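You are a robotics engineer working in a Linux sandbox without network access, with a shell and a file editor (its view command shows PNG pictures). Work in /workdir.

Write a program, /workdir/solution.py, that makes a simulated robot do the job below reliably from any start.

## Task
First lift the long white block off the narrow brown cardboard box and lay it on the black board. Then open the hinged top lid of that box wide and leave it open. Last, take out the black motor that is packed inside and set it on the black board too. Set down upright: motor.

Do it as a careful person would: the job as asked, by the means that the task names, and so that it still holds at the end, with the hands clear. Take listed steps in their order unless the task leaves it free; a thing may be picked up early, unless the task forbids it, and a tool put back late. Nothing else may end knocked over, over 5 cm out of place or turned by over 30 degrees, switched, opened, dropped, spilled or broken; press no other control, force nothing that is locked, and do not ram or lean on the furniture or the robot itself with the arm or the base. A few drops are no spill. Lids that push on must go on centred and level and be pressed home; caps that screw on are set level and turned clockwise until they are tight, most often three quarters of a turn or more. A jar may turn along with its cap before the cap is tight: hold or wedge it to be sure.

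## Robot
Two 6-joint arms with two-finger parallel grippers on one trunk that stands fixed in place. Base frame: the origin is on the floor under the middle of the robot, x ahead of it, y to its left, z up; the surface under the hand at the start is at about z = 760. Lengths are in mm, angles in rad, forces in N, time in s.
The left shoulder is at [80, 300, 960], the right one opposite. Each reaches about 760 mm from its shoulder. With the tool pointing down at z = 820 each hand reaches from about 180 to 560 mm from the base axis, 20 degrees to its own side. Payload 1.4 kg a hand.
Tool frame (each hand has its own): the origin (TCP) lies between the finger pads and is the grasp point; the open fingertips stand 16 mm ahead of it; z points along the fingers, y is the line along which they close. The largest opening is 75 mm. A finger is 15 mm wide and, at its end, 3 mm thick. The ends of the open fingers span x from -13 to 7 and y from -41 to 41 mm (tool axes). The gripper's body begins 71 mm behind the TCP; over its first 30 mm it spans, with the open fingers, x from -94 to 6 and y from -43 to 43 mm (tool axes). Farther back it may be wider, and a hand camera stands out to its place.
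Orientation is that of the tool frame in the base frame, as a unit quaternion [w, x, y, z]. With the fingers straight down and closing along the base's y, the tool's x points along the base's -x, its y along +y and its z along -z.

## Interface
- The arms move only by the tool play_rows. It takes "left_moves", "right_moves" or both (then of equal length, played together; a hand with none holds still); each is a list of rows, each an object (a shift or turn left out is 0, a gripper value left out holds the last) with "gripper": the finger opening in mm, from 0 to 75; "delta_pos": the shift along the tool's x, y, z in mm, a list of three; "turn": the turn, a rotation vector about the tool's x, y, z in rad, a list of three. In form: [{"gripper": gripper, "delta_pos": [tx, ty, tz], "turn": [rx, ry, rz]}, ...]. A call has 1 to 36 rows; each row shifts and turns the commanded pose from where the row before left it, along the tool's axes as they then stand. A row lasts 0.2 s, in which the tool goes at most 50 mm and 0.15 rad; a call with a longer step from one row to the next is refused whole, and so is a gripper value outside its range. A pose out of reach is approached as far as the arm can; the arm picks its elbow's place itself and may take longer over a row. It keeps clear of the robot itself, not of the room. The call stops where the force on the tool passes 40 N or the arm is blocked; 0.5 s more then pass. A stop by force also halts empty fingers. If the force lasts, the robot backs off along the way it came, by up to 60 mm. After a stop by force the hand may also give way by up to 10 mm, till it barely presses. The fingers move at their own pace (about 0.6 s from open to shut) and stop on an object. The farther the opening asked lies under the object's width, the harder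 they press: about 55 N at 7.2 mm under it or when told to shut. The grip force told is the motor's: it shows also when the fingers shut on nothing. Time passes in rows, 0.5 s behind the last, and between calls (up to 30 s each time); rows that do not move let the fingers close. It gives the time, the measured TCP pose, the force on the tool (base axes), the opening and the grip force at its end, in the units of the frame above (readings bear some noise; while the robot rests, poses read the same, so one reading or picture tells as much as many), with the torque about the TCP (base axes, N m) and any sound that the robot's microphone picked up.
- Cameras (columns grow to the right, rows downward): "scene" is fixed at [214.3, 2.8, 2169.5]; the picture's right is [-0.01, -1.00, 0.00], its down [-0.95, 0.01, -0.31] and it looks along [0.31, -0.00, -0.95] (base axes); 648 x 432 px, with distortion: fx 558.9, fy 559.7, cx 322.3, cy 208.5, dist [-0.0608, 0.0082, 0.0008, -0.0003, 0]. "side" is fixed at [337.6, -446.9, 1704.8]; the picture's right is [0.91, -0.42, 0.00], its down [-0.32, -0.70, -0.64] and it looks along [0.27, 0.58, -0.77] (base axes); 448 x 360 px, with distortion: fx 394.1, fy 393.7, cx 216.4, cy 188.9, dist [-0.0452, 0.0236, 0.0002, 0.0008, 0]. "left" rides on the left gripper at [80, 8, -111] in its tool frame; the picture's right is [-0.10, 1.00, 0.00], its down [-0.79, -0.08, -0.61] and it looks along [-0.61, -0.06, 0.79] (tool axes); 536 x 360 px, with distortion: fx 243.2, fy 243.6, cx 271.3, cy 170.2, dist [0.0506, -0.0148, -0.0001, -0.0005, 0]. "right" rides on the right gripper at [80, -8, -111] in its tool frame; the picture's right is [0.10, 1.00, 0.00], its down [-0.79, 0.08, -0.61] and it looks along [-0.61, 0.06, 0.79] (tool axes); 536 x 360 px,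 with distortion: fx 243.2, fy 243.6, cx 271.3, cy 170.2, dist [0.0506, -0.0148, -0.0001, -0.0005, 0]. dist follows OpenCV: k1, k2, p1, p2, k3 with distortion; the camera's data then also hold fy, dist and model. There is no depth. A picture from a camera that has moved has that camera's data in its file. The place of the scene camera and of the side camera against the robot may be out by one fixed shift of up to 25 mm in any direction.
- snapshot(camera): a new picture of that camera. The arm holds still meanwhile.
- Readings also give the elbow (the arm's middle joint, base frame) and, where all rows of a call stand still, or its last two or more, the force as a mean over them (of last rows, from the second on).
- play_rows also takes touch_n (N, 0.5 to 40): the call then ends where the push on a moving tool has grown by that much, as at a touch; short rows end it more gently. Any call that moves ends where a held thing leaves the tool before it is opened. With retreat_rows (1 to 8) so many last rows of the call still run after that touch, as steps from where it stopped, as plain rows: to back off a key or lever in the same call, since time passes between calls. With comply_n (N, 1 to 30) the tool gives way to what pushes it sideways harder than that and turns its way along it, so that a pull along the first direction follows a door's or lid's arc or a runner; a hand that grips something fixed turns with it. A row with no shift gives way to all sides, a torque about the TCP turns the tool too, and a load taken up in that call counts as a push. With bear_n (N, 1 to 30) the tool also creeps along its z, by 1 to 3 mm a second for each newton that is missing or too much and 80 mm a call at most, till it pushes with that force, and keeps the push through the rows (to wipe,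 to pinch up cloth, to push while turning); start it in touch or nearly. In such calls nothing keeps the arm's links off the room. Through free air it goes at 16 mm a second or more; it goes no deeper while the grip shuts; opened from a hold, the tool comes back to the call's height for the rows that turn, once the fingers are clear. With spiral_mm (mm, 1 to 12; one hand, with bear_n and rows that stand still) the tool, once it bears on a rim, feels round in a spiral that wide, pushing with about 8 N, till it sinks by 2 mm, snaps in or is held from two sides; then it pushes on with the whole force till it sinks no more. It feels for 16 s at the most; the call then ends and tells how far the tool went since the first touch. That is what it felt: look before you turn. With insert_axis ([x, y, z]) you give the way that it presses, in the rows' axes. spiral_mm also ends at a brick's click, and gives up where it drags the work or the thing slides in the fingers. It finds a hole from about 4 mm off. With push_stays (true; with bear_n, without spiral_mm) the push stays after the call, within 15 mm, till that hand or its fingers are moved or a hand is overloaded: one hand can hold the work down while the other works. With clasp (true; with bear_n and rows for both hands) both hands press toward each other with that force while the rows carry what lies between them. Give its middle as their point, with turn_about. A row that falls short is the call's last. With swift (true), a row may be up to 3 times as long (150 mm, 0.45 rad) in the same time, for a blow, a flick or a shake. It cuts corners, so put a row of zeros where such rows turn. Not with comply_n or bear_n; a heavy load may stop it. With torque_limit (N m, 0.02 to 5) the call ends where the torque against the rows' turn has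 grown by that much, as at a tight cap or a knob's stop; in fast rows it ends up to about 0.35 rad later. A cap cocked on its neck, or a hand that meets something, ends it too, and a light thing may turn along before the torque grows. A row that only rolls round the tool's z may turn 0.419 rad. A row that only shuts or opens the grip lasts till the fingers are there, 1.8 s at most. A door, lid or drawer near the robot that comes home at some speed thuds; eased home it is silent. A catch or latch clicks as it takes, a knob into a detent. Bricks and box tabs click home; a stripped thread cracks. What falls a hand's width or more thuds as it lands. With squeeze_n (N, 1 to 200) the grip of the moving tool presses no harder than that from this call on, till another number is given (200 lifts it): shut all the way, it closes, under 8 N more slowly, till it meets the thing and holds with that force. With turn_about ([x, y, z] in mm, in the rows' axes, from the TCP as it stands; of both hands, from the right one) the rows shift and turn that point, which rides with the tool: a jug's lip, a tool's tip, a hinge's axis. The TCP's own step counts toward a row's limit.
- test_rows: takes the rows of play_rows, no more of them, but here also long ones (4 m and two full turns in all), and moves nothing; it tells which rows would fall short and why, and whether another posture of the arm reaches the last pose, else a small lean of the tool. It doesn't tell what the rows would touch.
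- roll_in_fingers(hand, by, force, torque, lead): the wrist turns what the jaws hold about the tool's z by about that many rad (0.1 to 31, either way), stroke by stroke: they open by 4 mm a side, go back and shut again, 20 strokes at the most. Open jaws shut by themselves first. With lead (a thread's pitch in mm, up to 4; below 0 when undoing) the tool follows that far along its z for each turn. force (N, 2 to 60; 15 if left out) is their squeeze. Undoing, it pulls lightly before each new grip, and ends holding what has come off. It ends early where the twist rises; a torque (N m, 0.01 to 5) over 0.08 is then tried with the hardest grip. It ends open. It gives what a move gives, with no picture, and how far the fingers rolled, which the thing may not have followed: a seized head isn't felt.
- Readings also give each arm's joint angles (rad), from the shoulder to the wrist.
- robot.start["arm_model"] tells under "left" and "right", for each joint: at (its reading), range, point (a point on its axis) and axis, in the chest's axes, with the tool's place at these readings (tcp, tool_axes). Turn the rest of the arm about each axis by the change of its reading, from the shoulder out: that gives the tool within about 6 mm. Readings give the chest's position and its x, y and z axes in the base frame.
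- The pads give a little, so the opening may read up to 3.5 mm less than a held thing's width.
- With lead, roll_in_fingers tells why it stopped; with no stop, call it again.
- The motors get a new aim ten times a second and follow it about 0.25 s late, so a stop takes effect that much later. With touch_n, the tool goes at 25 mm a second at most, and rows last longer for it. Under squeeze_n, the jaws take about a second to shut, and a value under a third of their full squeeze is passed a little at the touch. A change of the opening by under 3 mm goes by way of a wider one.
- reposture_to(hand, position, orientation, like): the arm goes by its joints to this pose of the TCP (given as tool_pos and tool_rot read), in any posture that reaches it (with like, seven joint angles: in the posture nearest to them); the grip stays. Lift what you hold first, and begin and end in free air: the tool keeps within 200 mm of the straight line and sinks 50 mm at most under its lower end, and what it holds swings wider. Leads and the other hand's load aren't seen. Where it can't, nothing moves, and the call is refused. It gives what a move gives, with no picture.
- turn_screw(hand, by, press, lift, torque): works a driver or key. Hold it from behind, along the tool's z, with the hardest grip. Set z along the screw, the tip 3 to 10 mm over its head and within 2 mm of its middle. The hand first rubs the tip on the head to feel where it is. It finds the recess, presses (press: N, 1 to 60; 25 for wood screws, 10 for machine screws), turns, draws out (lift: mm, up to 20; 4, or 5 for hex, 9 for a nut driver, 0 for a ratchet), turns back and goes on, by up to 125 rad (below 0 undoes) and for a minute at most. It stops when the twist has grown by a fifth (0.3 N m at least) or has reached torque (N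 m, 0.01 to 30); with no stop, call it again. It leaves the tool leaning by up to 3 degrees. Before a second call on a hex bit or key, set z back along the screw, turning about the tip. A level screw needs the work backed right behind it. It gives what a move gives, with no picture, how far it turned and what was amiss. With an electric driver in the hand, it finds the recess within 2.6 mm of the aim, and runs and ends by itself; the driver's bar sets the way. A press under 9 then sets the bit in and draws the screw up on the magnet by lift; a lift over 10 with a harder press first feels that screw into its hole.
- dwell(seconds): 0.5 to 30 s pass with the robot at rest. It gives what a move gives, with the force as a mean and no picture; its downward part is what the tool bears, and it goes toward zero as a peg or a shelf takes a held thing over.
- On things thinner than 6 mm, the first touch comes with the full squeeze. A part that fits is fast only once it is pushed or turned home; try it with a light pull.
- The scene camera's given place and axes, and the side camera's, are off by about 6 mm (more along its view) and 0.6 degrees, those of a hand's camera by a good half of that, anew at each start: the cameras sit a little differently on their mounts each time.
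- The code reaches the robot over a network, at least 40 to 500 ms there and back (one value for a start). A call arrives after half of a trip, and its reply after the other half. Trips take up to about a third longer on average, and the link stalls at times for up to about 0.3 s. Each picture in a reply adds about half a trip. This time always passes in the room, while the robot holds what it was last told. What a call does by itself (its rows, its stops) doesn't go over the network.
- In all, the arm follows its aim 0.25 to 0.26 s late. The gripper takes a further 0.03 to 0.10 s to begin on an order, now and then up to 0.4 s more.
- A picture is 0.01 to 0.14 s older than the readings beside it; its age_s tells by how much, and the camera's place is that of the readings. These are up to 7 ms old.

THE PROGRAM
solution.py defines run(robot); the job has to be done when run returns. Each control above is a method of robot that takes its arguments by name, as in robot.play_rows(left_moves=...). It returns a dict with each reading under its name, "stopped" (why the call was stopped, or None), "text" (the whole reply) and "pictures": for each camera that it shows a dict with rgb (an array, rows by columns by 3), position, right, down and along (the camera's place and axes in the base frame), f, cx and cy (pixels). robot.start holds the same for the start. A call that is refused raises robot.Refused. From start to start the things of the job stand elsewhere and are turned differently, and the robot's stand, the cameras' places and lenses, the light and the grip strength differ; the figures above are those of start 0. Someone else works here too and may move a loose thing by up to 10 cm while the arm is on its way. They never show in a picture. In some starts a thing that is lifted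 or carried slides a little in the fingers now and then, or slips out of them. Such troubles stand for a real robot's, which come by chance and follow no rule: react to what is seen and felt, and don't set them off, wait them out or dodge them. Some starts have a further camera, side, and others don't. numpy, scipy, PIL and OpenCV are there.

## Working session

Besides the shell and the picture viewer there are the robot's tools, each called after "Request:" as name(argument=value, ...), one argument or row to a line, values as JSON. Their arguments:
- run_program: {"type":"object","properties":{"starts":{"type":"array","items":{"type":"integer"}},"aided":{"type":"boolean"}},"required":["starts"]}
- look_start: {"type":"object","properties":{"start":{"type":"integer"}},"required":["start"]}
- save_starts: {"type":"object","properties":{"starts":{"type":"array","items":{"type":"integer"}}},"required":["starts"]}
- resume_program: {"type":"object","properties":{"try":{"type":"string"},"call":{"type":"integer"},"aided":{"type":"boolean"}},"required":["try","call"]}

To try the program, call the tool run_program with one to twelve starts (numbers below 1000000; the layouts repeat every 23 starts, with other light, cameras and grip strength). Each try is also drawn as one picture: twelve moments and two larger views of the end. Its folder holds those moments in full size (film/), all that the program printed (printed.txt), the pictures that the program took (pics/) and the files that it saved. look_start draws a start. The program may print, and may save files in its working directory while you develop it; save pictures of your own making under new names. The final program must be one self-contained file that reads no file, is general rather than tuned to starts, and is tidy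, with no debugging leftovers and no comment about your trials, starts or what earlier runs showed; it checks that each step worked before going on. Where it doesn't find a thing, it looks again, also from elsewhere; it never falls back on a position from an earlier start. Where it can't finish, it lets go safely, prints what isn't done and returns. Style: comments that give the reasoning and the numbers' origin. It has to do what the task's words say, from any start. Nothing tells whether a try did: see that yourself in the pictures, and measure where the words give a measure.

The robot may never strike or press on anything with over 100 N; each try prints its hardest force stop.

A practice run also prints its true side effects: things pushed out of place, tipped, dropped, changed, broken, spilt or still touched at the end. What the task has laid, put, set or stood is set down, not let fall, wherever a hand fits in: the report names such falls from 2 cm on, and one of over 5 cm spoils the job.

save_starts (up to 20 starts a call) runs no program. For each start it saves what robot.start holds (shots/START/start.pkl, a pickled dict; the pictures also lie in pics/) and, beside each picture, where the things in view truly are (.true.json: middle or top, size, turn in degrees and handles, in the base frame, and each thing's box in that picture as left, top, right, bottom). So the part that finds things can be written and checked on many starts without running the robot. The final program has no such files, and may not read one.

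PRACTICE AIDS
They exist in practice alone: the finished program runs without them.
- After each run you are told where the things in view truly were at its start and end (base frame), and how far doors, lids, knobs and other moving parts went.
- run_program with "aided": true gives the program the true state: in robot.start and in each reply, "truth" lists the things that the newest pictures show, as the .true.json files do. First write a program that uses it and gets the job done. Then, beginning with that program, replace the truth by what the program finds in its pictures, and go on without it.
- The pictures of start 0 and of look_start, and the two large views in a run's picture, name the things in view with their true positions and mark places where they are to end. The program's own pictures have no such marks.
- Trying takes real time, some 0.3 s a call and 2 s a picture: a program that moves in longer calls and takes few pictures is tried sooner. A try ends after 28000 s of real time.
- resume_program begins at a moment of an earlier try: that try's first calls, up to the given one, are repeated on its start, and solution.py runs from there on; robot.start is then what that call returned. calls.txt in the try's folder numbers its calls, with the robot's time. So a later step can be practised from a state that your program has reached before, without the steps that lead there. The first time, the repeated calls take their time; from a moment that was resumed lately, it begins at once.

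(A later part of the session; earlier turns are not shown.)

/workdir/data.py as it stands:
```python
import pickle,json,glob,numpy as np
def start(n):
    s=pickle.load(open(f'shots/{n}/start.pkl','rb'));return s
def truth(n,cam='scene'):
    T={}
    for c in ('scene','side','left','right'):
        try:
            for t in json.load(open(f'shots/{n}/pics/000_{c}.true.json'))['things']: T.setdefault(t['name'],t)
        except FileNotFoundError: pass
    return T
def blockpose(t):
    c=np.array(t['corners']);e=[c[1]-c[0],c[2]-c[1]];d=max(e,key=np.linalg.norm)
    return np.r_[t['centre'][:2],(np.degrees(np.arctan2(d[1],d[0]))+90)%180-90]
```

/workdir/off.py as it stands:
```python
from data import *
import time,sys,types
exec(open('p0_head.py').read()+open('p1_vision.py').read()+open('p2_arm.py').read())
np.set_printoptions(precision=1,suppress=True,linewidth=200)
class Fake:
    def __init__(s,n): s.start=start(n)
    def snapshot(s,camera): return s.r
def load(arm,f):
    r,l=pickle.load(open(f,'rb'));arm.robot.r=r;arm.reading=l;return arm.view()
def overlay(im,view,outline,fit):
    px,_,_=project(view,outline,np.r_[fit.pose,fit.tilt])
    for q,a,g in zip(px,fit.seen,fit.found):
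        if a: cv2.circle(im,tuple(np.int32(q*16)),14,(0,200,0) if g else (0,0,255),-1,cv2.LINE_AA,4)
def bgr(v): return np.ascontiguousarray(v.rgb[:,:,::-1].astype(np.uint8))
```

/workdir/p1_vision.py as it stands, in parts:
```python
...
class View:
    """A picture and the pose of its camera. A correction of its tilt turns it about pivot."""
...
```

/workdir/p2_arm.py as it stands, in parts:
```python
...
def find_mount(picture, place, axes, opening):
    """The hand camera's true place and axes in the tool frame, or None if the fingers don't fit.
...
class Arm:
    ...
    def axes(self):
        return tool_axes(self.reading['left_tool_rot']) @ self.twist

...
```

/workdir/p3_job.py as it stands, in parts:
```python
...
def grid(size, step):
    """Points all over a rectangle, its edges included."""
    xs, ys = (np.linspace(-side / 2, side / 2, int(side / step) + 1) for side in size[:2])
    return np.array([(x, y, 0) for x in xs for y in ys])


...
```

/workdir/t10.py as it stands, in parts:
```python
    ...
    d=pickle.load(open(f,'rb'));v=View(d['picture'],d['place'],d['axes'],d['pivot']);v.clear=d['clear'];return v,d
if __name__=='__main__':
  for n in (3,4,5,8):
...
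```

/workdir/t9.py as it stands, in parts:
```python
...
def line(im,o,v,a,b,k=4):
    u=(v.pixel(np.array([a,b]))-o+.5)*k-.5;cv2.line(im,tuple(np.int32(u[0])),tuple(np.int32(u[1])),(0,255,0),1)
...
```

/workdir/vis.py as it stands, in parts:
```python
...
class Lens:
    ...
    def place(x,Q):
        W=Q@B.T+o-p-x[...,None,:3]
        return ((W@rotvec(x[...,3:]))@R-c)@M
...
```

Request:
run_program(
  starts=[4,0,9,10,11,12,13,14,15,16],
  aided=true,
)

```text
start 4: the program ran to its end; ended at 27 s after 21 calls; force stops 0; side effects: none; picture: runs/016_start4/film.png
truly, at the start (base frame, mm): white block middle [586.0, 191.0, 883.0]; black board middle [503.0, -85.0, 769.0], turned -17.0 degrees; cardboard box lid middle [588.0, 210.0, 874.0], turned to -0.0 degrees (shut 0.0, open 150.0); yellow sticky flag middle [453.0, -174.0, 777.0], turned 160.0 degrees; yellow sticky flag middle [524.0, -268.0, 760.0], turned 138.0 degrees; eraser middle [450.0, -470.0, 766.0], turned -110.0 degrees; small screwdriver middle [563.0, -344.0, 767.0], turned -53.0 degrees; yellow sticky flag middle [487.0, -115.0, 779.0], turned -107.0 degrees; cardboard box middle [591.0, 210.0, 816.0], turned 90.0 degrees; flat usb plug middle [466.0, 506.0, 764.0], turned -5.0 degrees; usb lead middle [616.0, 354.0, 764.0]; sticky note pad middle [610.0, -389.0, 769.0], turned -70.0 degrees; driver bit middle [629.0, -348.0, 763.0], turned -88.0 degrees; data plug middle [562.0, 506.0, 764.0], turned 30.0 degrees; yellow pencil middle [664.0, -376.0, 764.0], turned -92.0 degrees; marker pen middle [460.0, -600.0, 769.0], turned -78.0 degrees
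truly, at the end (base frame, mm): white block middle [586.0, 191.0, 883.0]; black board middle [503.0, -85.0, 769.0], turned -17.0 degrees; cardboard box lid middle [588.0, 210.0, 874.0], turned to -0.0 degrees (shut 0.0, open 150.0); yellow sticky flag middle [453.0, -174.0, 777.0], turned 160.0 degrees; yellow sticky flag middle [524.0, -268.0, 760.0], turned 138.0 degrees; eraser middle [450.0, -470.0, 766.0], turned -110.0 degrees; small screwdriver middle [563.0, -344.0, 767.0], turned -53.0 degrees; yellow sticky flag middle [487.0, -115.0, 779.0], turned -107.0 degrees; sticky note pad middle [610.0, -389.0, 769.0], turned -70.0 degrees; driver bit middle [629.0, -348.0, 763.0], turned -88.0 degrees; yellow pencil middle [664.0, -376.0, 764.0], turned -92.0 degrees; flat usb plug middle [466.0, 506.0, 764.0], turned -5.0 degrees; data plug middle [562.0, 506.0, 764.0], turned 30.0 degrees; marker pen middle [460.0, -600.0, 769.0], turned -78.0 degrees; usb lead middle [616.0, 354.0, 764.0]; cardboard box middle [591.0, 210.0, 816.0], turned 90.0 degrees
truly, parts that move: cardboard box lid turns from 0 (shut) to 150 (open) degrees: -0 at the start, -0 to -0 on the way, -0 at the end; jog button slides from 0 (shut) to 3 (open) mm: -0 at the start, -0 to -0 on the way, -0 at the end

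start 0: the program ran to its end; ended at 22 s after 21 calls; force stops 0; side effects: none; picture: runs/016_start0/film.png
truly, at the start (base frame, mm): white block middle [592.0, 156.0, 883.0]; black board middle [515.0, -78.0, 768.0], turned -170.0 degrees; cardboard box lid middle [588.0, 160.0, 874.0], turned to -0.0 degrees (shut 0.0, open 150.0); yellow sticky flag middle [524.0, -318.0, 760.0], turned 138.0 degrees; flat usb plug middle [466.0, 456.0, 764.0], turned -5.0 degrees; small screwdriver middle [563.0, -394.0, 767.0], turned -53.0 degrees; usb lead middle [616.0, 304.0, 764.0]; cardboard box middle [591.0, 160.0, 816.0], turned 90.0 degrees; data plug middle [562.0, 456.0, 764.0], turned 30.0 degrees; eraser middle [450.0, -520.0, 766.0], turned -110.0 degrees; sticky note pad middle [610.0, -439.0, 769.0], turned -70.0 degrees; yellow sticky flag middle [513.0, -42.0, 779.0], turned 101.0 degrees; yellow pencil middle [664.0, -426.0, 764.0], turned -92.0 degrees; yellow sticky flag middle [518.0, 24.0, 777.0], turned 8.0 degrees; data lead middle [717.0, 243.0, 766.0]; jog button middle [630.0, 570.0, 803.0], slid to -0.0 (shut 0.0, open 3.0)
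truly, at the end (base frame, mm): white block middle [592.0, 156.0, 883.0]; black board middle [515.0, -78.0, 768.0], turned -170.0 degrees; cardboard box lid middle [588.0, 160.0, 874.0], turned to -0.0 degrees (shut 0.0, open 150.0); yellow sticky flag middle [524.0, -318.0, 760.0], turned 138.0 degrees; small screwdriver middle [563.0, -394.0, 767.0], turned -53.0 degrees; eraser middle [450.0, -520.0, 766.0], turned -110.0 degrees; sticky note pad middle [610.0, -439.0, 769.0], turned -70.0 degrees; yellow sticky flag middle [513.0, -42.0, 779.0], turned 101.0 degrees; flat usb plug middle [466.0, 456.0, 764.0], turned -5.0 degrees; yellow pencil middle [664.0, -426.0, 764.0], turned -92.0 degrees; data plug middle [562.0, 456.0, 764.0], turned 30.0 degrees; jog button middle [630.0, 570.0, 803.0], slid to -0.0 (shut 0.0, open 3.0); yellow sticky flag middle [518.0, 24.0, 777.0], turned 8.0 degrees; usb lead middle [616.0, 304.0, 764.0]; yellow jar lid middle [711.0, -494.0, 844.0], turned -90.0 degrees; marker pen middle [460.0, -650.0, 769.0], turned -78.0 degrees
truly, parts that move: cardboard box lid turns from 0 (shut) to 150 (open) degrees: -0 at the start, -0 to -0 on the way, -0 at the end; jog button slides from 0 (shut) to 3 (open) mm: -0 at the start, -0 to -0 on the way, -0 at the end; red stop knob slides from 0 (shut) to 7 (open) mm: 0 at the start, 0 to 0 on the way, 0 at the end

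start 9: the program ran to its end; ended at 29 s after 21 calls; force stops 0; side effects: none; picture: runs/016_start9/film.png
truly, at the start (base frame, mm): white block middle [568.0, 152.0, 883.0]; black board middle [584.0, -76.0, 768.0], turned -92.0 degrees; cardboard box lid middle [588.0, 160.0, 874.0], turned to -0.0 degrees (shut 0.0, open 150.0); yellow sticky flag middle [524.0, -318.0, 760.0], turned 138.0 degrees; flat usb plug middle [466.0, 456.0, 764.0], turned -5.0 degrees; small screwdriver middle [563.0, -394.0, 767.0], turned -53.0 degrees; usb lead middle [616.0, 304.0, 764.0]; cardboard box middle [591.0, 160.0, 816.0], turned 90.0 degrees; eraser middle [450.0, -520.0, 766.0], turned -110.0 degrees; data plug middle [562.0, 456.0, 764.0], turned 30.0 degrees; driver bit middle [629.0, -398.0, 763.0], turned -88.0 degrees; sticky note pad middle [610.0, -439.0, 769.0], turned -70.0 degrees; yellow sticky flag middle [485.0, -52.0, 777.0], turned 85.0 degrees; yellow sticky flag middle [549.0, -69.0, 779.0], turned 178.0 degrees; yellow pencil middle [664.0, -426.0, 764.0], turned -92.0 degrees; data lead middle [717.0, 243.0, 766.0]
truly, at the end (base frame, mm): white block middle [568.0, 152.0, 883.0]; black board middle [584.0, -76.0, 768.0], turned -92.0 degrees; cardboard box lid middle [588.0, 160.0, 874.0], turned to -0.0 degrees (shut 0.0, open 150.0); yellow sticky flag middle [524.0, -318.0, 760.0], turned 138.0 degrees; small screwdriver middle [563.0, -394.0, 767.0], turned -53.0 degrees; eraser middle [450.0, -520.0, 766.0], turned -110.0 degrees; driver bit middle [629.0, -398.0, 763.0], turned -88.0 degrees; sticky note pad middle [610.0, -439.0, 769.0], turned -70.0 degrees; yellow sticky flag middle [485.0, -52.0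, 777.0], turned 85.0 degrees; yellow sticky flag middle [549.0, -69.0, 779.0], turned 178.0 degrees; yellow pencil middle [664.0, -426.0, 764.0], turned -92.0 degrees; flat usb plug middle [466.0, 456.0, 764.0], turned -5.0 degrees; data plug middle [562.0, 456.0, 764.0], turned 30.0 degrees; yellow jar lid middle [711.0, -494.0, 844.0], turned -90.0 degrees; marker pen middle [460.0, -650.0, 769.0], turned -78.0 degrees; jog button middle [630.0, 570.0, 803.0], slid to -0.0 (shut 0.0, open 3.0)
truly, parts that move: cardboard box lid turns from 0 (shut) to 150 (open) degrees: -0 at the start, -0 to -0 on the way, -0 at the end; jog button slides from 0 (shut) to 3 (open) mm: -0 at the start, -0 to -0 on the way, -0 at the end

start 10: the program ran to its end; ended at 28 s after 21 calls; force stops 0; side effects: none; picture: runs/016_start10/film.png
truly, at the start (base frame, mm): white block middle [635.0, 158.0, 883.0]; black board middle [529.0, -151.0, 769.0], turned 176.0 degrees; cardboard box lid middle [588.0, 160.0, 874.0], turned to -0.0 degrees (shut 0.0, open 150.0); yellow sticky flag middle [524.0, -318.0, 760.0], turned 138.0 degrees; flat usb plug middle [466.0, 456.0, 764.0], turned -5.0 degrees; small screwdriver middle [563.0, -394.0, 767.0], turned -53.0 degrees; usb lead middle [616.0, 304.0, 764.0]; cardboard box middle [591.0, 160.0, 816.0], turned 90.0 degrees; eraser middle [450.0, -520.0, 766.0], turned -110.0 degrees; data plug middle [562.0, 456.0, 764.0], turned 30.0 degrees; yellow sticky flag middle [539.0, -117.0, 779.0], turned 86.0 degrees; driver bit middle [629.0, -398.0, 763.0], turned -88.0 degrees; sticky note pad middle [610.0, -439.0, 769.0], turned -70.0 degrees; yellow pencil middle [664.0, -426.0, 764.0],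 turned -92.0 degrees; yellow sticky flag middle [557.0, -53.0, 777.0], turned -7.0 degrees; data lead middle [717.0, 243.0, 766.0]
truly, at the end (base frame, mm): white block middle [635.0, 158.0, 883.0]; black board middle [529.0, -151.0, 769.0], turned 176.0 degrees; cardboard box lid middle [588.0, 160.0, 874.0], turned to -0.0 degrees (shut 0.0, open 150.0); yellow sticky flag middle [524.0, -318.0, 760.0], turned 138.0 degrees; small screwdriver middle [563.0, -394.0, 767.0], turned -53.0 degrees; eraser middle [450.0, -520.0, 766.0], turned -110.0 degrees; yellow sticky flag middle [539.0, -117.0, 779.0], turned 86.0 degrees; driver bit middle [629.0, -398.0, 763.0], turned -88.0 degrees; sticky note pad middle [610.0, -439.0, 769.0], turned -70.0 degrees; yellow pencil middle [664.0, -426.0, 764.0], turned -92.0 degrees; yellow sticky flag middle [557.0, -53.0, 777.0], turned -7.0 degrees; flat usb plug middle [466.0, 456.0, 764.0], turned -5.0 degrees; data plug middle [562.0, 456.0, 764.0], turned 30.0 degrees; jog button middle [630.0, 570.0, 803.0], slid to -0.0 (shut 0.0, open 3.0); yellow jar lid middle [711.0, -494.0, 844.0], turned -90.0 degrees; usb lead middle [616.0, 304.0, 764.0]
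truly, parts that move: cardboard box lid turns from 0 (shut) to 150 (open) degrees: -0 at the start, -0 to -0 on the way, -0 at the end; jog button slides from 0 (shut) to 3 (open) mm: -0 at the start, -0 to -0 on the way, -0 at the end

start 11: the program ran to its end; ended at 23 s after 21 calls; force stops 0; side effects: none; picture: runs/016_start11/film.png
truly, at the start (base frame, mm): white block middle [558.0, 172.0, 883.0]; black board middle [584.0, -76.0, 768.0], turned -92.0 degrees; cardboard box lid middle [588.0, 160.0, 874.0], turned to -0.0 degrees (shut 0.0, open 150.0); yellow sticky flag middle [524.0, -318.0, 760.0], turned 138.0 degrees; flat usb plug middle [466.0, 456.0, 764.0], turned -5.0 degrees; small screwdriver middle [563.0, -394.0, 767.0], turned -53.0 degrees; usb lead middle [616.0, 304.0, 764.0]; cardboard box middle [591.0, 160.0, 816.0], turned 90.0 degrees; eraser middle [450.0, -520.0, 766.0], turned -110.0 degrees; data plug middle [562.0, 456.0, 764.0], turned 30.0 degrees; driver bit middle [629.0, -398.0, 763.0], turned -88.0 degrees; sticky note pad middle [610.0, -439.0, 769.0], turned -70.0 degrees; yellow sticky flag middle [485.0, -52.0, 777.0], turned 85.0 degrees; yellow sticky flag middle [549.0, -69.0, 779.0], turned 178.0 degrees; yellow pencil middle [664.0, -426.0, 764.0], turned -92.0 degrees; data lead middle [717.0, 243.0, 766.0]
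truly, at the end (base frame, mm): white block middle [558.0, 172.0, 883.0]; black board middle [584.0, -76.0, 768.0], turned -92.0 degrees; cardboard box lid middle [588.0, 160.0, 874.0], turned to -0.0 degrees (shut 0.0, open 150.0); yellow sticky flag middle [524.0, -318.0, 760.0], turned 138.0 degrees; small screwdriver middle [563.0, -394.0, 767.0], turned -53.0 degrees; eraser middle [450.0, -520.0, 766.0], turned -110.0 degrees; driver bit middle [629.0, -398.0, 763.0], turned -88.0 degrees; sticky note pad middle [610.0, -439.0, 769.0], turned -70.0 degrees; yellow sticky flag middle [485.0, -52.0, 777.0], turned 85.0 degrees; yellow sticky flag middle [549.0, -69.0, 779.0], turned 178.0 degrees; flat usb plug middle [466.0, 456.0, 764.0], turned -5.0 degrees; yellow pencil middle [664.0, -426.0, 764.0], turned -92.0 degrees; data plug middle [562.0, 456.0, 764.0], turned 30.0 degrees; jog button middle [630.0, 570.0, 803.0], slid to -0.0 (shut 0.0, open 3.0); usb lead middle [616.0, 304.0, 764.0]; yellow jar lid middle [711.0, -494.0, 844.0], turned -90.0 degrees
truly, parts that move: cardboard box lid turns from 0 (shut) to 150 (open) degrees: -0 at the start, -0 to -0 on the way, -0 at the end; jog button slides from 0 (shut) to 3 (open) mm: -0 at the start, -0 to -0 on the way, -0 at the end; red stop knob slides from 0 (shut) to 7 (open) mm: 0 at the start, 0 to 0 on the way, 0 at the end

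start 12: the program ran to its end; ended at 28 s after 21 calls; force stops 0; side effects: none; picture: runs/016_start12/film.png
truly, at the start (base frame, mm): white block middle [613.0, 160.0, 883.0]; black board middle [487.0, -99.0, 768.0], turned 87.0 degrees; cardboard box lid middle [588.0, 160.0, 874.0], turned to -0.0 degrees (shut 0.0, open 150.0); yellow sticky flag middle [524.0, -318.0, 760.0], turned 138.0 degrees; flat usb plug middle [466.0, 456.0, 764.0], turned -5.0 degrees; small screwdriver middle [563.0, -394.0, 767.0], turned -53.0 degrees; eraser middle [450.0, -520.0, 766.0], turned -110.0 degrees; cardboard box middle [591.0, 160.0, 816.0], turned 90.0 degrees; usb lead middle [616.0, 304.0, 764.0]; yellow sticky flag middle [521.0, -108.0, 779.0], turned -3.0 degrees; data plug middle [562.0, 456.0, 764.0], turned 30.0 degrees; driver bit middle [629.0, -398.0, 763.0], turned -88.0 degrees; sticky note pad middle [610.0, -439.0, 769.0], turned -70.0 degrees; yellow sticky flag middle [585.0, -126.0, 777.0], turned -96.0 degrees; yellow pencil middle [664.0, -426.0, 764.0], turned -92.0 degrees; data lead middle [717.0, 243.0, 766.0]
truly, at the end (base frame, mm): white block middle [613.0, 160.0, 883.0]; black board middle [487.0, -99.0, 768.0], turned 87.0 degrees; cardboard box lid middle [588.0, 160.0, 874.0], turned to -0.0 degrees (shut 0.0, open 150.0); yellow sticky flag middle [524.0, -318.0, 760.0], turned 138.0 degrees; small screwdriver middle [563.0, -394.0, 767.0], turned -53.0 degrees; eraser middle [450.0, -520.0, 766.0], turned -110.0 degrees; yellow sticky flag middle [521.0, -108.0, 779.0], turned -3.0 degrees; driver bit middle [629.0, -398.0, 763.0], turned -88.0 degrees; sticky note pad middle [610.0, -439.0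, 769.0], turned -70.0 degrees; yellow sticky flag middle [585.0, -126.0, 777.0], turned -96.0 degrees; yellow pencil middle [664.0, -426.0, 764.0], turned -92.0 degrees; yellow jar lid middle [711.0, -494.0, 844.0], turned -90.0 degrees; marker pen middle [460.0, -650.0, 769.0], turned -78.0 degrees; washer jar middle [711.0, -494.0, 808.0], turned -90.0 degrees; steel washer middle [711.0, -495.0, 774.0], turned -30.0 degrees; steel washer middle [711.0, -494.0, 765.0], turned -90.0 degrees
truly, parts that move: cardboard box lid turns from 0 (shut) to 150 (open) degrees: -0 at the start, -0 to -0 on the way, -0 at the end

start 13: the program ran to its end; ended at 31 s after 21 calls; force stops 0; side effects: none; picture: runs/016_start13/film.png
truly, at the start (base frame, mm): white block middle [583.0, 214.0, 883.0]; black board middle [542.0, -65.0, 769.0], turned -102.0 degrees; cardboard box lid middle [588.0, 210.0, 874.0], turned to -0.0 degrees (shut 0.0, open 150.0); yellow sticky flag middle [524.0, -268.0, 760.0], turned 138.0 degrees; eraser middle [450.0, -470.0, 766.0], turned -110.0 degrees; small screwdriver middle [563.0, -344.0, 767.0], turned -53.0 degrees; cardboard box middle [591.0, 210.0, 816.0], turned 90.0 degrees; flat usb plug middle [466.0, 506.0, 764.0], turned -5.0 degrees; usb lead middle [616.0, 354.0, 764.0]; sticky note pad middle [610.0, -389.0, 769.0], turned -70.0 degrees; driver bit middle [629.0, -348.0, 763.0], turned -88.0 degrees; data plug middle [562.0, 506.0, 764.0], turned 30.0 degrees; yellow sticky flag middle [511.0, -52.0, 779.0], turned 168.0 degrees; yellow pencil middle [664.0, -376.0, 764.0], turned -92.0 degrees; yellow sticky flag middle [449.0, -23.0, 777.0], turned 75.0 degrees; marker pen middle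 [460.0, -600.0, 769.0], turned -78.0 degrees
truly, at the end (base frame, mm): white block middle [583.0, 214.0, 883.0]; black board middle [542.0, -65.0, 769.0], turned -102.0 degrees; cardboard box lid middle [588.0, 210.0, 874.0], turned to -0.0 degrees (shut 0.0, open 150.0); yellow sticky flag middle [524.0, -268.0, 760.0], turned 138.0 degrees; eraser middle [450.0, -470.0, 766.0], turned -110.0 degrees; small screwdriver middle [563.0, -344.0, 767.0], turned -53.0 degrees; sticky note pad middle [610.0, -389.0, 769.0], turned -70.0 degrees; driver bit middle [629.0, -348.0, 763.0], turned -88.0 degrees; yellow sticky flag middle [511.0, -52.0, 779.0], turned 168.0 degrees; yellow pencil middle [664.0, -376.0, 764.0], turned -92.0 degrees; yellow sticky flag middle [449.0, -23.0, 777.0], turned 75.0 degrees; marker pen middle [460.0, -600.0, 769.0], turned -78.0 degrees; flat usb plug middle [466.0, 506.0, 764.0], turned -5.0 degrees; yellow jar lid middle [711.0, -444.0, 844.0], turned -90.0 degrees; data plug middle [562.0, 506.0, 764.0], turned 30.0 degrees; washer jar middle [711.0, -444.0, 808.0], turned -90.0 degrees
truly, parts that move: cardboard box lid turns from 0 (shut) to 150 (open) degrees: -0 at the start, -0 to -0 on the way, -0 at the end

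start 14: the program ran to its end; ended at 29 s after 21 calls; force stops 0; side effects: none; picture: runs/016_start14/film.png
truly, at the start (base frame, mm): white block middle [590.0, 160.0, 883.0]; black board middle [453.0, -123.0, 768.0], turned 177.0 degrees; cardboard box lid middle [588.0, 160.0, 874.0], turned to -0.0 degrees (shut 0.0, open 150.0); yellow sticky flag middle [524.0, -318.0, 760.0], turned 138.0 degrees; flat usb plug middle [466.0, 456.0, 764.0], turned -5.0 degrees; small screwdriver middle [563.0, -394.0, 767.0], turned -53.0 degrees; yellow sticky flag middle [462.0, -89.0, 779.0], turned 88.0 degrees; usb lead middle [616.0, 304.0, 764.0]; cardboard box middle [591.0, 160.0, 816.0], turned 90.0 degrees; eraser middle [450.0, -520.0, 766.0], turned -110.0 degrees; data plug middle [562.0, 456.0, 764.0], turned 30.0 degrees; driver bit middle [629.0, -398.0, 763.0], turned -88.0 degrees; sticky note pad middle [610.0, -439.0, 769.0], turned -70.0 degrees; yellow sticky flag middle [479.0, -24.0, 777.0], turned -5.0 degrees; yellow pencil middle [664.0, -426.0, 764.0], turned -92.0 degrees; data lead middle [717.0, 243.0, 766.0]
truly, at the end (base frame, mm): white block middle [590.0, 160.0, 883.0]; black board middle [453.0, -123.0, 768.0], turned 177.0 degrees; cardboard box lid middle [588.0, 160.0, 874.0], turned to -0.0 degrees (shut 0.0, open 150.0); yellow sticky flag middle [524.0, -318.0, 760.0], turned 138.0 degrees; small screwdriver middle [563.0, -394.0, 767.0], turned -53.0 degrees; yellow sticky flag middle [462.0, -89.0, 779.0], turned 88.0 degrees; eraser middle [450.0, -520.0, 766.0], turned -110.0 degrees; driver bit middle [629.0, -398.0, 763.0], turned -88.0 degrees; sticky note pad middle [610.0, -439.0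, 769.0], turned -70.0 degrees; yellow sticky flag middle [479.0, -24.0, 777.0], turned -5.0 degrees; yellow pencil middle [664.0, -426.0, 764.0], turned -92.0 degrees; flat usb plug middle [466.0, 456.0, 764.0], turned -5.0 degrees; data plug middle [562.0, 456.0, 764.0], turned 30.0 degrees; yellow jar lid middle [711.0, -494.0, 844.0], turned -90.0 degrees; marker pen middle [460.0, -650.0, 769.0], turned -78.0 degrees; washer jar middle [711.0, -494.0, 808.0], turned -90.0 degrees
truly, parts that move: cardboard box lid turns from 0 (shut) to 150 (open) degrees: -0 at the start, -0 to -0 on the way, -0 at the end; jog button slides from 0 (shut) to 3 (open) mm: -0 at the start, -0 to -0 on the way, -0 at the end

start 15: the program ran to its end; ended at 32 s after 21 calls; force stops 0; side effects: none; picture: runs/016_start15/film.png
truly, at the start (base frame, mm): white block middle [574.0, 157.0, 883.0]; black board middle [491.0, -84.0, 768.0], turned -169.0 degrees; cardboard box lid middle [588.0, 160.0, 874.0], turned to -0.0 degrees (shut 0.0, open 150.0); yellow sticky flag middle [524.0, -318.0, 760.0], turned 138.0 degrees; flat usb plug middle [466.0, 456.0, 764.0], turned -5.0 degrees; small screwdriver middle [563.0, -394.0, 767.0], turned -53.0 degrees; usb lead middle [616.0, 304.0, 764.0]; data plug middle [562.0, 456.0, 764.0], turned 30.0 degrees; cardboard box middle [591.0, 160.0, 816.0], turned 90.0 degrees; eraser middle [450.0, -520.0, 766.0], turned -110.0 degrees; driver bit middle [629.0, -398.0, 763.0], turned -88.0 degrees; sticky note pad middle [610.0, -439.0, 769.0], turned -70.0 degrees; yellow sticky flag middle [489.0, -48.0, 779.0], turned 101.0 degrees; yellow pencil middle [664.0, -426.0, 764.0], turned -92.0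 degrees; yellow sticky flag middle [493.0, 18.0, 777.0], turned 8.0 degrees; data lead middle [717.0, 243.0, 766.0]
truly, at the end (base frame, mm): white block middle [574.0, 157.0, 883.0]; black board middle [491.0, -84.0, 768.0], turned -169.0 degrees; cardboard box lid middle [588.0, 160.0, 874.0], turned to -0.0 degrees (shut 0.0, open 150.0); yellow sticky flag middle [524.0, -318.0, 760.0], turned 138.0 degrees; small screwdriver middle [563.0, -394.0, 767.0], turned -53.0 degrees; eraser middle [450.0, -520.0, 766.0], turned -110.0 degrees; driver bit middle [629.0, -398.0, 763.0], turned -88.0 degrees; sticky note pad middle [610.0, -439.0, 769.0], turned -70.0 degrees; yellow sticky flag middle [489.0, -48.0, 779.0], turned 101.0 degrees; flat usb plug middle [466.0, 456.0, 764.0], turned -5.0 degrees; yellow pencil middle [664.0, -426.0, 764.0], turned -92.0 degrees; data plug middle [562.0, 456.0, 764.0], turned 30.0 degrees; jog button middle [630.0, 570.0, 803.0], slid to -0.0 (shut 0.0, open 3.0); usb lead middle [616.0, 304.0, 764.0]; yellow sticky flag middle [493.0, 18.0, 777.0], turned 8.0 degrees; red stop knob middle [692.0, 570.0, 819.0], slid to 0.0 (shut 0.0, open 7.0)
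truly, parts that move: cardboard box lid turns from 0 (shut) to 150 (open) degrees: -0 at the start, -0 to -0 on the way, -0 at the end; jog button slides from 0 (shut) to 3 (open) mm: -0 at the start, -0 to -0 on the way, -0 at the end; red stop knob slides from 0 (shut) to 7 (open) mm: 0 at the start, 0 to 0 on the way, 0 at the end

start 16: the program ran to its end; ended at 28 s after 21 calls; force stops 0; side effects: none; picture: runs/016_start16/film.png
truly, at the start (base frame, mm): white block middle [633.0, 207.0, 883.0]; black board middle [482.0, -68.0, 769.0], turned 105.0 degrees; cardboard box lid middle [588.0, 210.0, 874.0], turned to -0.0 degrees (shut 0.0, open 150.0); yellow sticky flag middle [524.0, -268.0, 760.0], turned 138.0 degrees; eraser middle [450.0, -470.0, 766.0], turned -110.0 degrees; small screwdriver middle [563.0, -344.0, 767.0], turned -53.0 degrees; cardboard box middle [591.0, 210.0, 816.0], turned 90.0 degrees; flat usb plug middle [466.0, 506.0, 764.0], turned -5.0 degrees; usb lead middle [616.0, 354.0, 764.0]; sticky note pad middle [610.0, -389.0, 769.0], turned -70.0 degrees; driver bit middle [629.0, -348.0, 763.0], turned -88.0 degrees; data plug middle [562.0, 506.0, 764.0], turned 30.0 degrees; yellow sticky flag middle [517.0, -64.0, 779.0], turned 15.0 degrees; yellow pencil middle [664.0, -376.0, 764.0], turned -92.0 degrees; yellow sticky flag middle [584.0, -63.0, 777.0], turned -78.0 degrees; marker pen middle [460.0, -600.0, 769.0], turned -78.0 degrees
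truly, at the end (base frame, mm): white block middle [633.0, 207.0, 883.0]; black board middle [482.0, -68.0, 769.0], turned 105.0 degrees; cardboard box lid middle [588.0, 210.0, 874.0], turned to -0.0 degrees (shut 0.0, open 150.0); yellow sticky flag middle [524.0, -268.0, 760.0], turned 138.0 degrees; eraser middle [450.0, -470.0, 766.0], turned -110.0 degrees; small screwdriver middle [563.0, -344.0, 767.0], turned -53.0 degrees; sticky note pad middle [610.0, -389.0, 769.0], turned -70.0 degrees; driver bit middle [629.0, -348.0, 763.0], turned -88.0 degrees; yellow sticky flag middle [517.0, -64.0, 779.0], turned 15.0 degrees; yellow pencil middle [664.0, -376.0, 764.0], turned -92.0 degrees; yellow sticky flag middle [584.0, -63.0, 777.0], turned -78.0 degrees; marker pen middle [460.0, -600.0, 769.0], turned -78.0 degrees; flat usb plug middle [466.0, 506.0, 764.0], turned -5.0 degrees; yellow jar lid middle [711.0, -444.0, 844.0], turned -90.0 degrees; washer jar middle [711.0, -444.0, 808.0], turned -90.0 degrees; data plug middle [562.0, 506.0, 764.0], turned 30.0 degrees
truly, parts that move: cardboard box lid turns from 0 (shut) to 150 (open) degrees: -0 at the start, -0 to -0 on the way, -0 at the end
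```

```bash
cd /workdir && cat > t13.py <<'EOF'
from off import *
rows=[]
for s in (4,9,12,16):
    out,m=pickle.load(open(f'runs/016_start{s}/pairs.pkl','rb'))
    r=[]
    for (a,oa),(b,ob) in out[:3]:
        A,B=a['rgb'].astype(np.float32),b['rgb'].astype(np.float32)
        d=np.linalg.norm(cv2.GaussianBlur(A-B,(0,0),0.6),axis=2)
        print(s,oa,ob,np.percentile(d,[10,30,50]),np.median(B[:100]/(A[:100]+.1),axis=(0,1)).round(3).tolist())
        r.append(np.clip(d*4,0,255).astype(np.uint8)[::-1,::-1][:260,30:480])
    rows.append(np.hstack(r))
cv2.imwrite('v/a.png',np.vstack(rows))
EOF
python3 t13.py
```

```text
4 0.0 75.1 [2.6 5.1 7.1] [0.9610000252723694, 0.9610000252723694, 0.9599999785423279]
4 0.0 74.7 [16.1 24.7 34.3] [0.8560000061988831, 0.8560000061988831, 0.8560000061988831]
4 0.0 74.8 [13.4 18.3 24.1] [0.9070000052452087, 0.9079999923706055, 0.9070000052452087]
9 0.1 74.9 [3.  5.5 7.6] [1.0369999408721924, 1.0379999876022339, 1.0379999876022339]
9 0.0 75.1 [0.7 1.1 1.6] [1.0049999952316284, 1.00600004196167, 1.0069999694824219]
9 0.1 75.1 [0.7 1.2 1.7] [1.0049999952316284, 1.00600004196167, 1.0069999694824219]
12 0.2 74.9 [1.5 2.5 3.4] [1.0169999599456787, 1.0169999599456787, 1.0160000324249268]
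12 0.2 74.3 [1.1 2.1 3.1] [0.9900000095367432, 0.9890000224113464, 0.9900000095367432]
12 0.3 75.0 [15.  22.  28.4] [0.8920000195503235, 0.890999972820282, 0.8889999985694885]
16 0.2 74.5 [0.6 1.1 1.7] [0.9990000128746033, 0.9990000128746033, 0.9980000257492065]
16 0.3 74.9 [13.1 20.7 27.1] [0.8799999952316284, 0.8790000081062317, 0.875]
16 0.0 74.8 [1.1 1.9 2.7] [1.0099999904632568, 1.0099999904632568, 1.0080000162124634]
```

View /workdir/v/a.png

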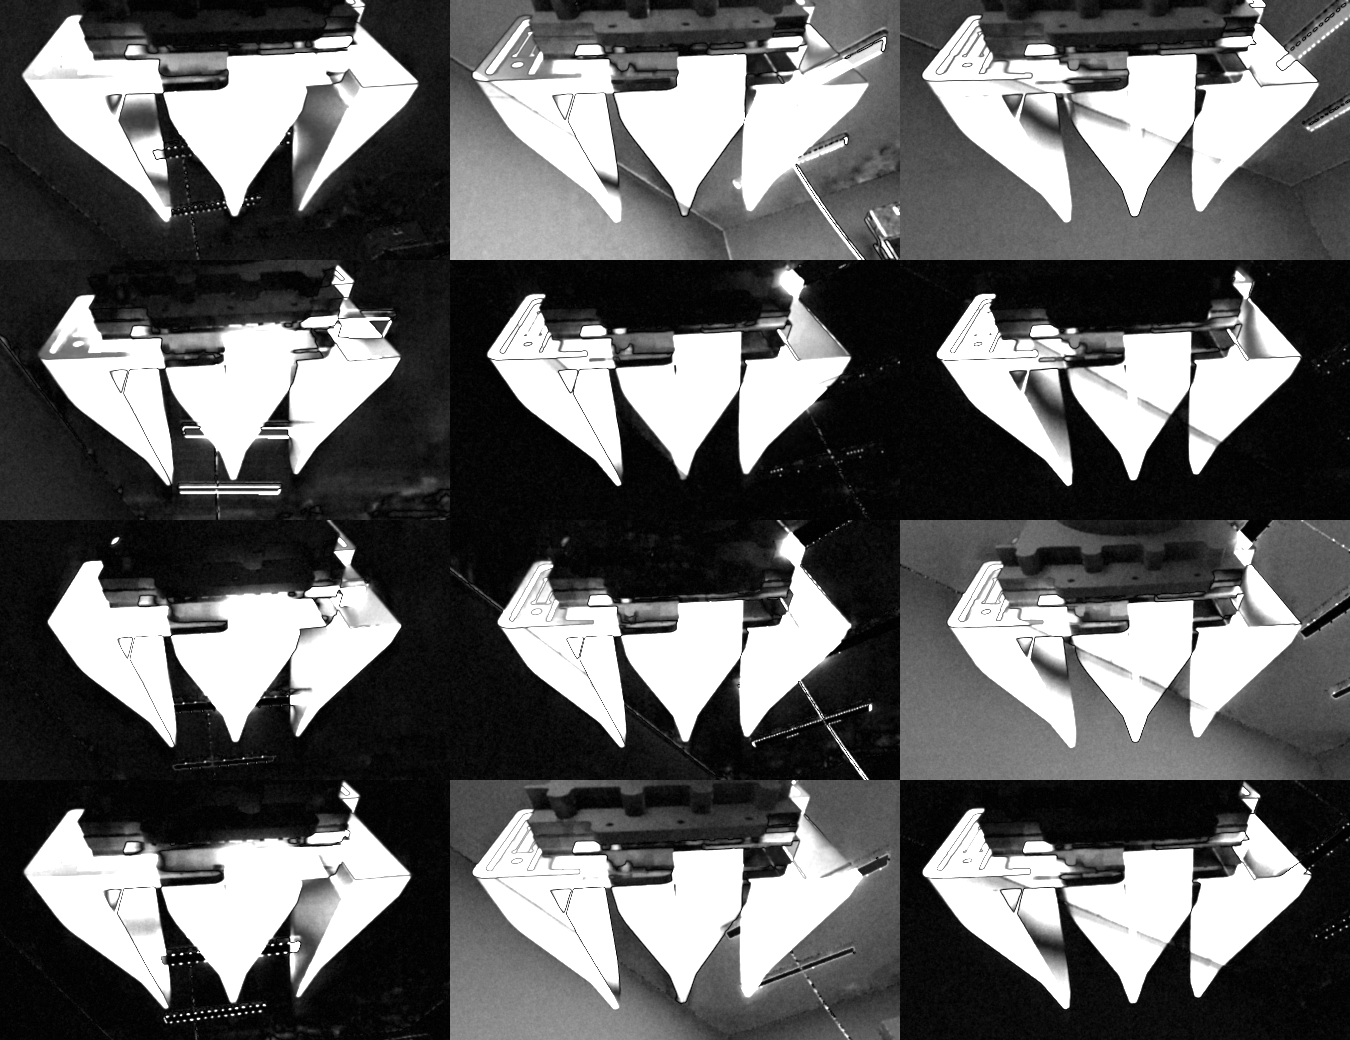

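```bash
cd /workdir && cat > t14.py <<'EOF'
from off import *
np.set_printoptions(precision=2,suppress=True,linewidth=200)
S=(4,0,9,10,11,12,13,14,15,16)
def change(a,b):
    A,B=a['rgb'].astype(np.float32),b['rgb'].astype(np.float32)
    return np.linalg.norm(B-A*np.median((B+1)/(A+1)),axis=2)
def unproj(v,px):
    K=np.array([[v.focal[0],0,v.centre[0]],[0,v.focal[1],v.centre[1]],[0,0,1]])
    n=cv2.undistortPoints(np.float64(px).reshape(-1,1,2),K,np.array(v.dist)).reshape(-1,2)
    return np.c_[n,np.ones(len(n))]@v.axes.T
if __name__=='__main__':
  import matplotlib;matplotlib.use('Agg');import matplotlib.pyplot as plt
  fig,ax=plt.subplots(figsize=(13,9))
  for s in S:
    out,m=pickle.load(open(f'runs/016_start{s}/pairs.pkl','rb'))
    res=[find_mount(b,*m,ob) for (a,oa),(b,ob) in out]
    print(s,[None if r is None else (r[0]-m[0]).round(1).tolist() for r in res])
    (a,oa),(b,ob)=out[2];r=res[2]
    if r is None: continue
    d=cv2.resize(change(a,b),None,fx=4,fy=4,interpolation=cv2.INTER_CUBIC)
    cs,_=cv2.findContours(np.uint8(cv2.GaussianBlur(d,(0,0),2)>45),cv2.RETR_EXTERNAL,cv2.CHAIN_APPROX_NONE)
    c=np.vstack([c[:,0] for c in cs if len(c)>300]);c=(c+.5)/4-.5
    v=View(b,*r);ray=unproj(v,c);P=v.place+ray*((6.5-v.place[0])/ray[:,0])[:,None]
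    ax.plot(P[:,1]-np.sign(P[:,1])*(ob-75)/2,P[:,2],',')
  ax.set_xlim(-70,70);ax.set_ylim(-90,25);ax.set_xticks(range(-70,71,5));ax.set_yticks(range(-90,25,5));ax.grid(alpha=.3);plt.tight_layout();plt.savefig('v/a.png')
EOF
python3 t14.py
```

```text
Traceback (most recent call last):
  File "/workdir/t14.py", line 12, in <module>
    import matplotlib;matplotlib.use('Agg');import matplotlib.pyplot as plt
    ^^^^^^^^^^^^^^^^^
ModuleNotFoundError: No module named 'matplotlib'
```

View /workdir/v/a.png

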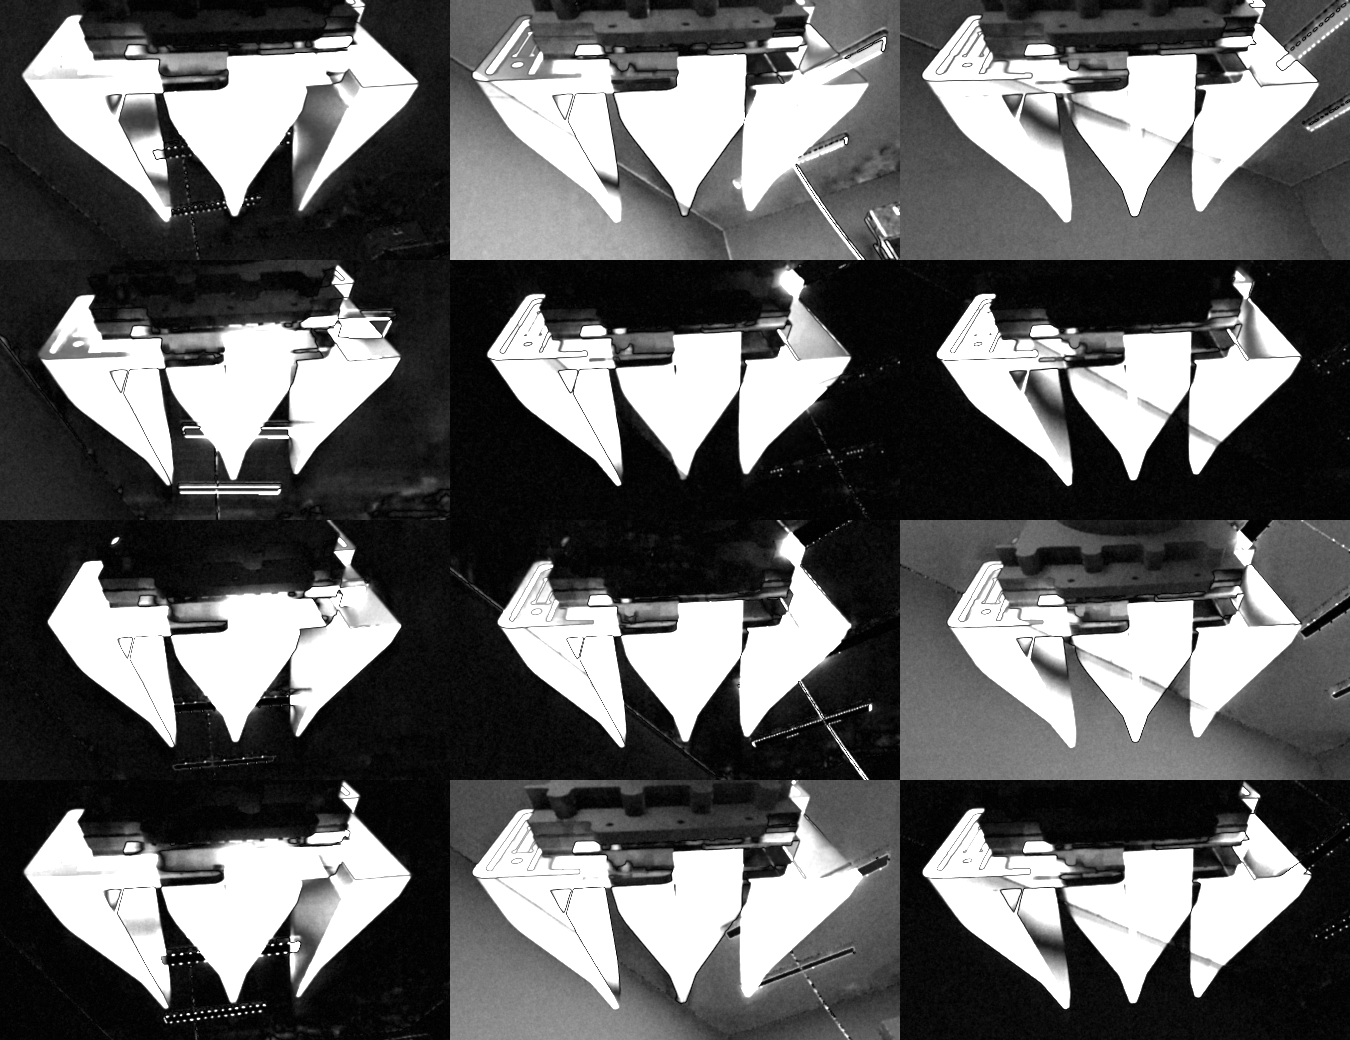

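```bash
cd /workdir && python3 - <<'EOF'
s=open('t14.py').read()
s=s.replace("""  import matplotlib;matplotlib.use('Agg');import matplotlib.pyplot as plt
  fig,ax=plt.subplots(figsize=(13,9))
""","""  im=np.full((920,1120,3),255,np.uint8);X=lambda y:np.int32((y+70)*8);Z=lambda z:np.int32((z+90)*8)
  for y in range(-70,71,10): cv2.line(im,(X(y),0),(X(y),920),(220,220,220));cv2.putText(im,str(y),(X(y),915),0,.4,0)
  for z in range(-90,25,10): cv2.line(im,(0,Z(z)),(1120,Z(z)),(220,220,220));cv2.putText(im,str(z),(0,Z(z)),0,.4,0)
""")
s=s[:s.index("    ax.plot")]+"""    y=X(P[:,1]-np.sign(P[:,1])*(ob-75)/2).clip(0,1119);z=Z(P[:,2]).clip(0,919);im[z,y]=np.random.randint(0,200,3)
  cv2.imwrite('v/a.png',im)
"""
open('t14.py','w').write(s)
EOF
python3 t14.py
```

```text
4 [None, None, [-0.3, 0.8, 6.3], [-0.3, 0.7, 6.2]]
0 [[3.7, -0.0, -4.1], [3.4, 0.8, -4.4], None, [3.9, 1.3, -4.3]]
9 [[2.3, -0.2, -0.5], [2.4, -0.1, -0.2], [2.5, -0.0, -0.4], None]
10 [[-3.6, -0.6, 4.1], [-2.8, 0.1, 3.8], [-3.0, 0.4, 3.7], [-3.0, 0.3, 4.1]]
11 [[1.5, -2.8, 3.9], [1.7, -1.9, 3.5], [1.7, -1.7, 3.5], [2.0, -1.7, 3.7]]
12 [[1.1, -0.4, -3.5], [1.4, 0.3, -3.3], [2.0, 0.4, -3.7], None]
13 [[-1.4, -0.6, 5.3], [-0.7, 0.2, 5.7], [-0.2, -0.4, 5.4], [-0.3, 0.0, 5.7]]
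14 [[4.4, 0.0, 3.7], None, [5.4, -0.0, 3.6], [4.9, 1.2, 3.4]]
15 [None, None, [5.7, -2.8, -0.3], [5.3, -3.3, 0.2]]
16 [[-2.2, -1.2, 2.5], [-2.7, -2.0, 1.8], [-1.9, -1.0, 2.6], [-1.7, -0.9, 2.6]]
```

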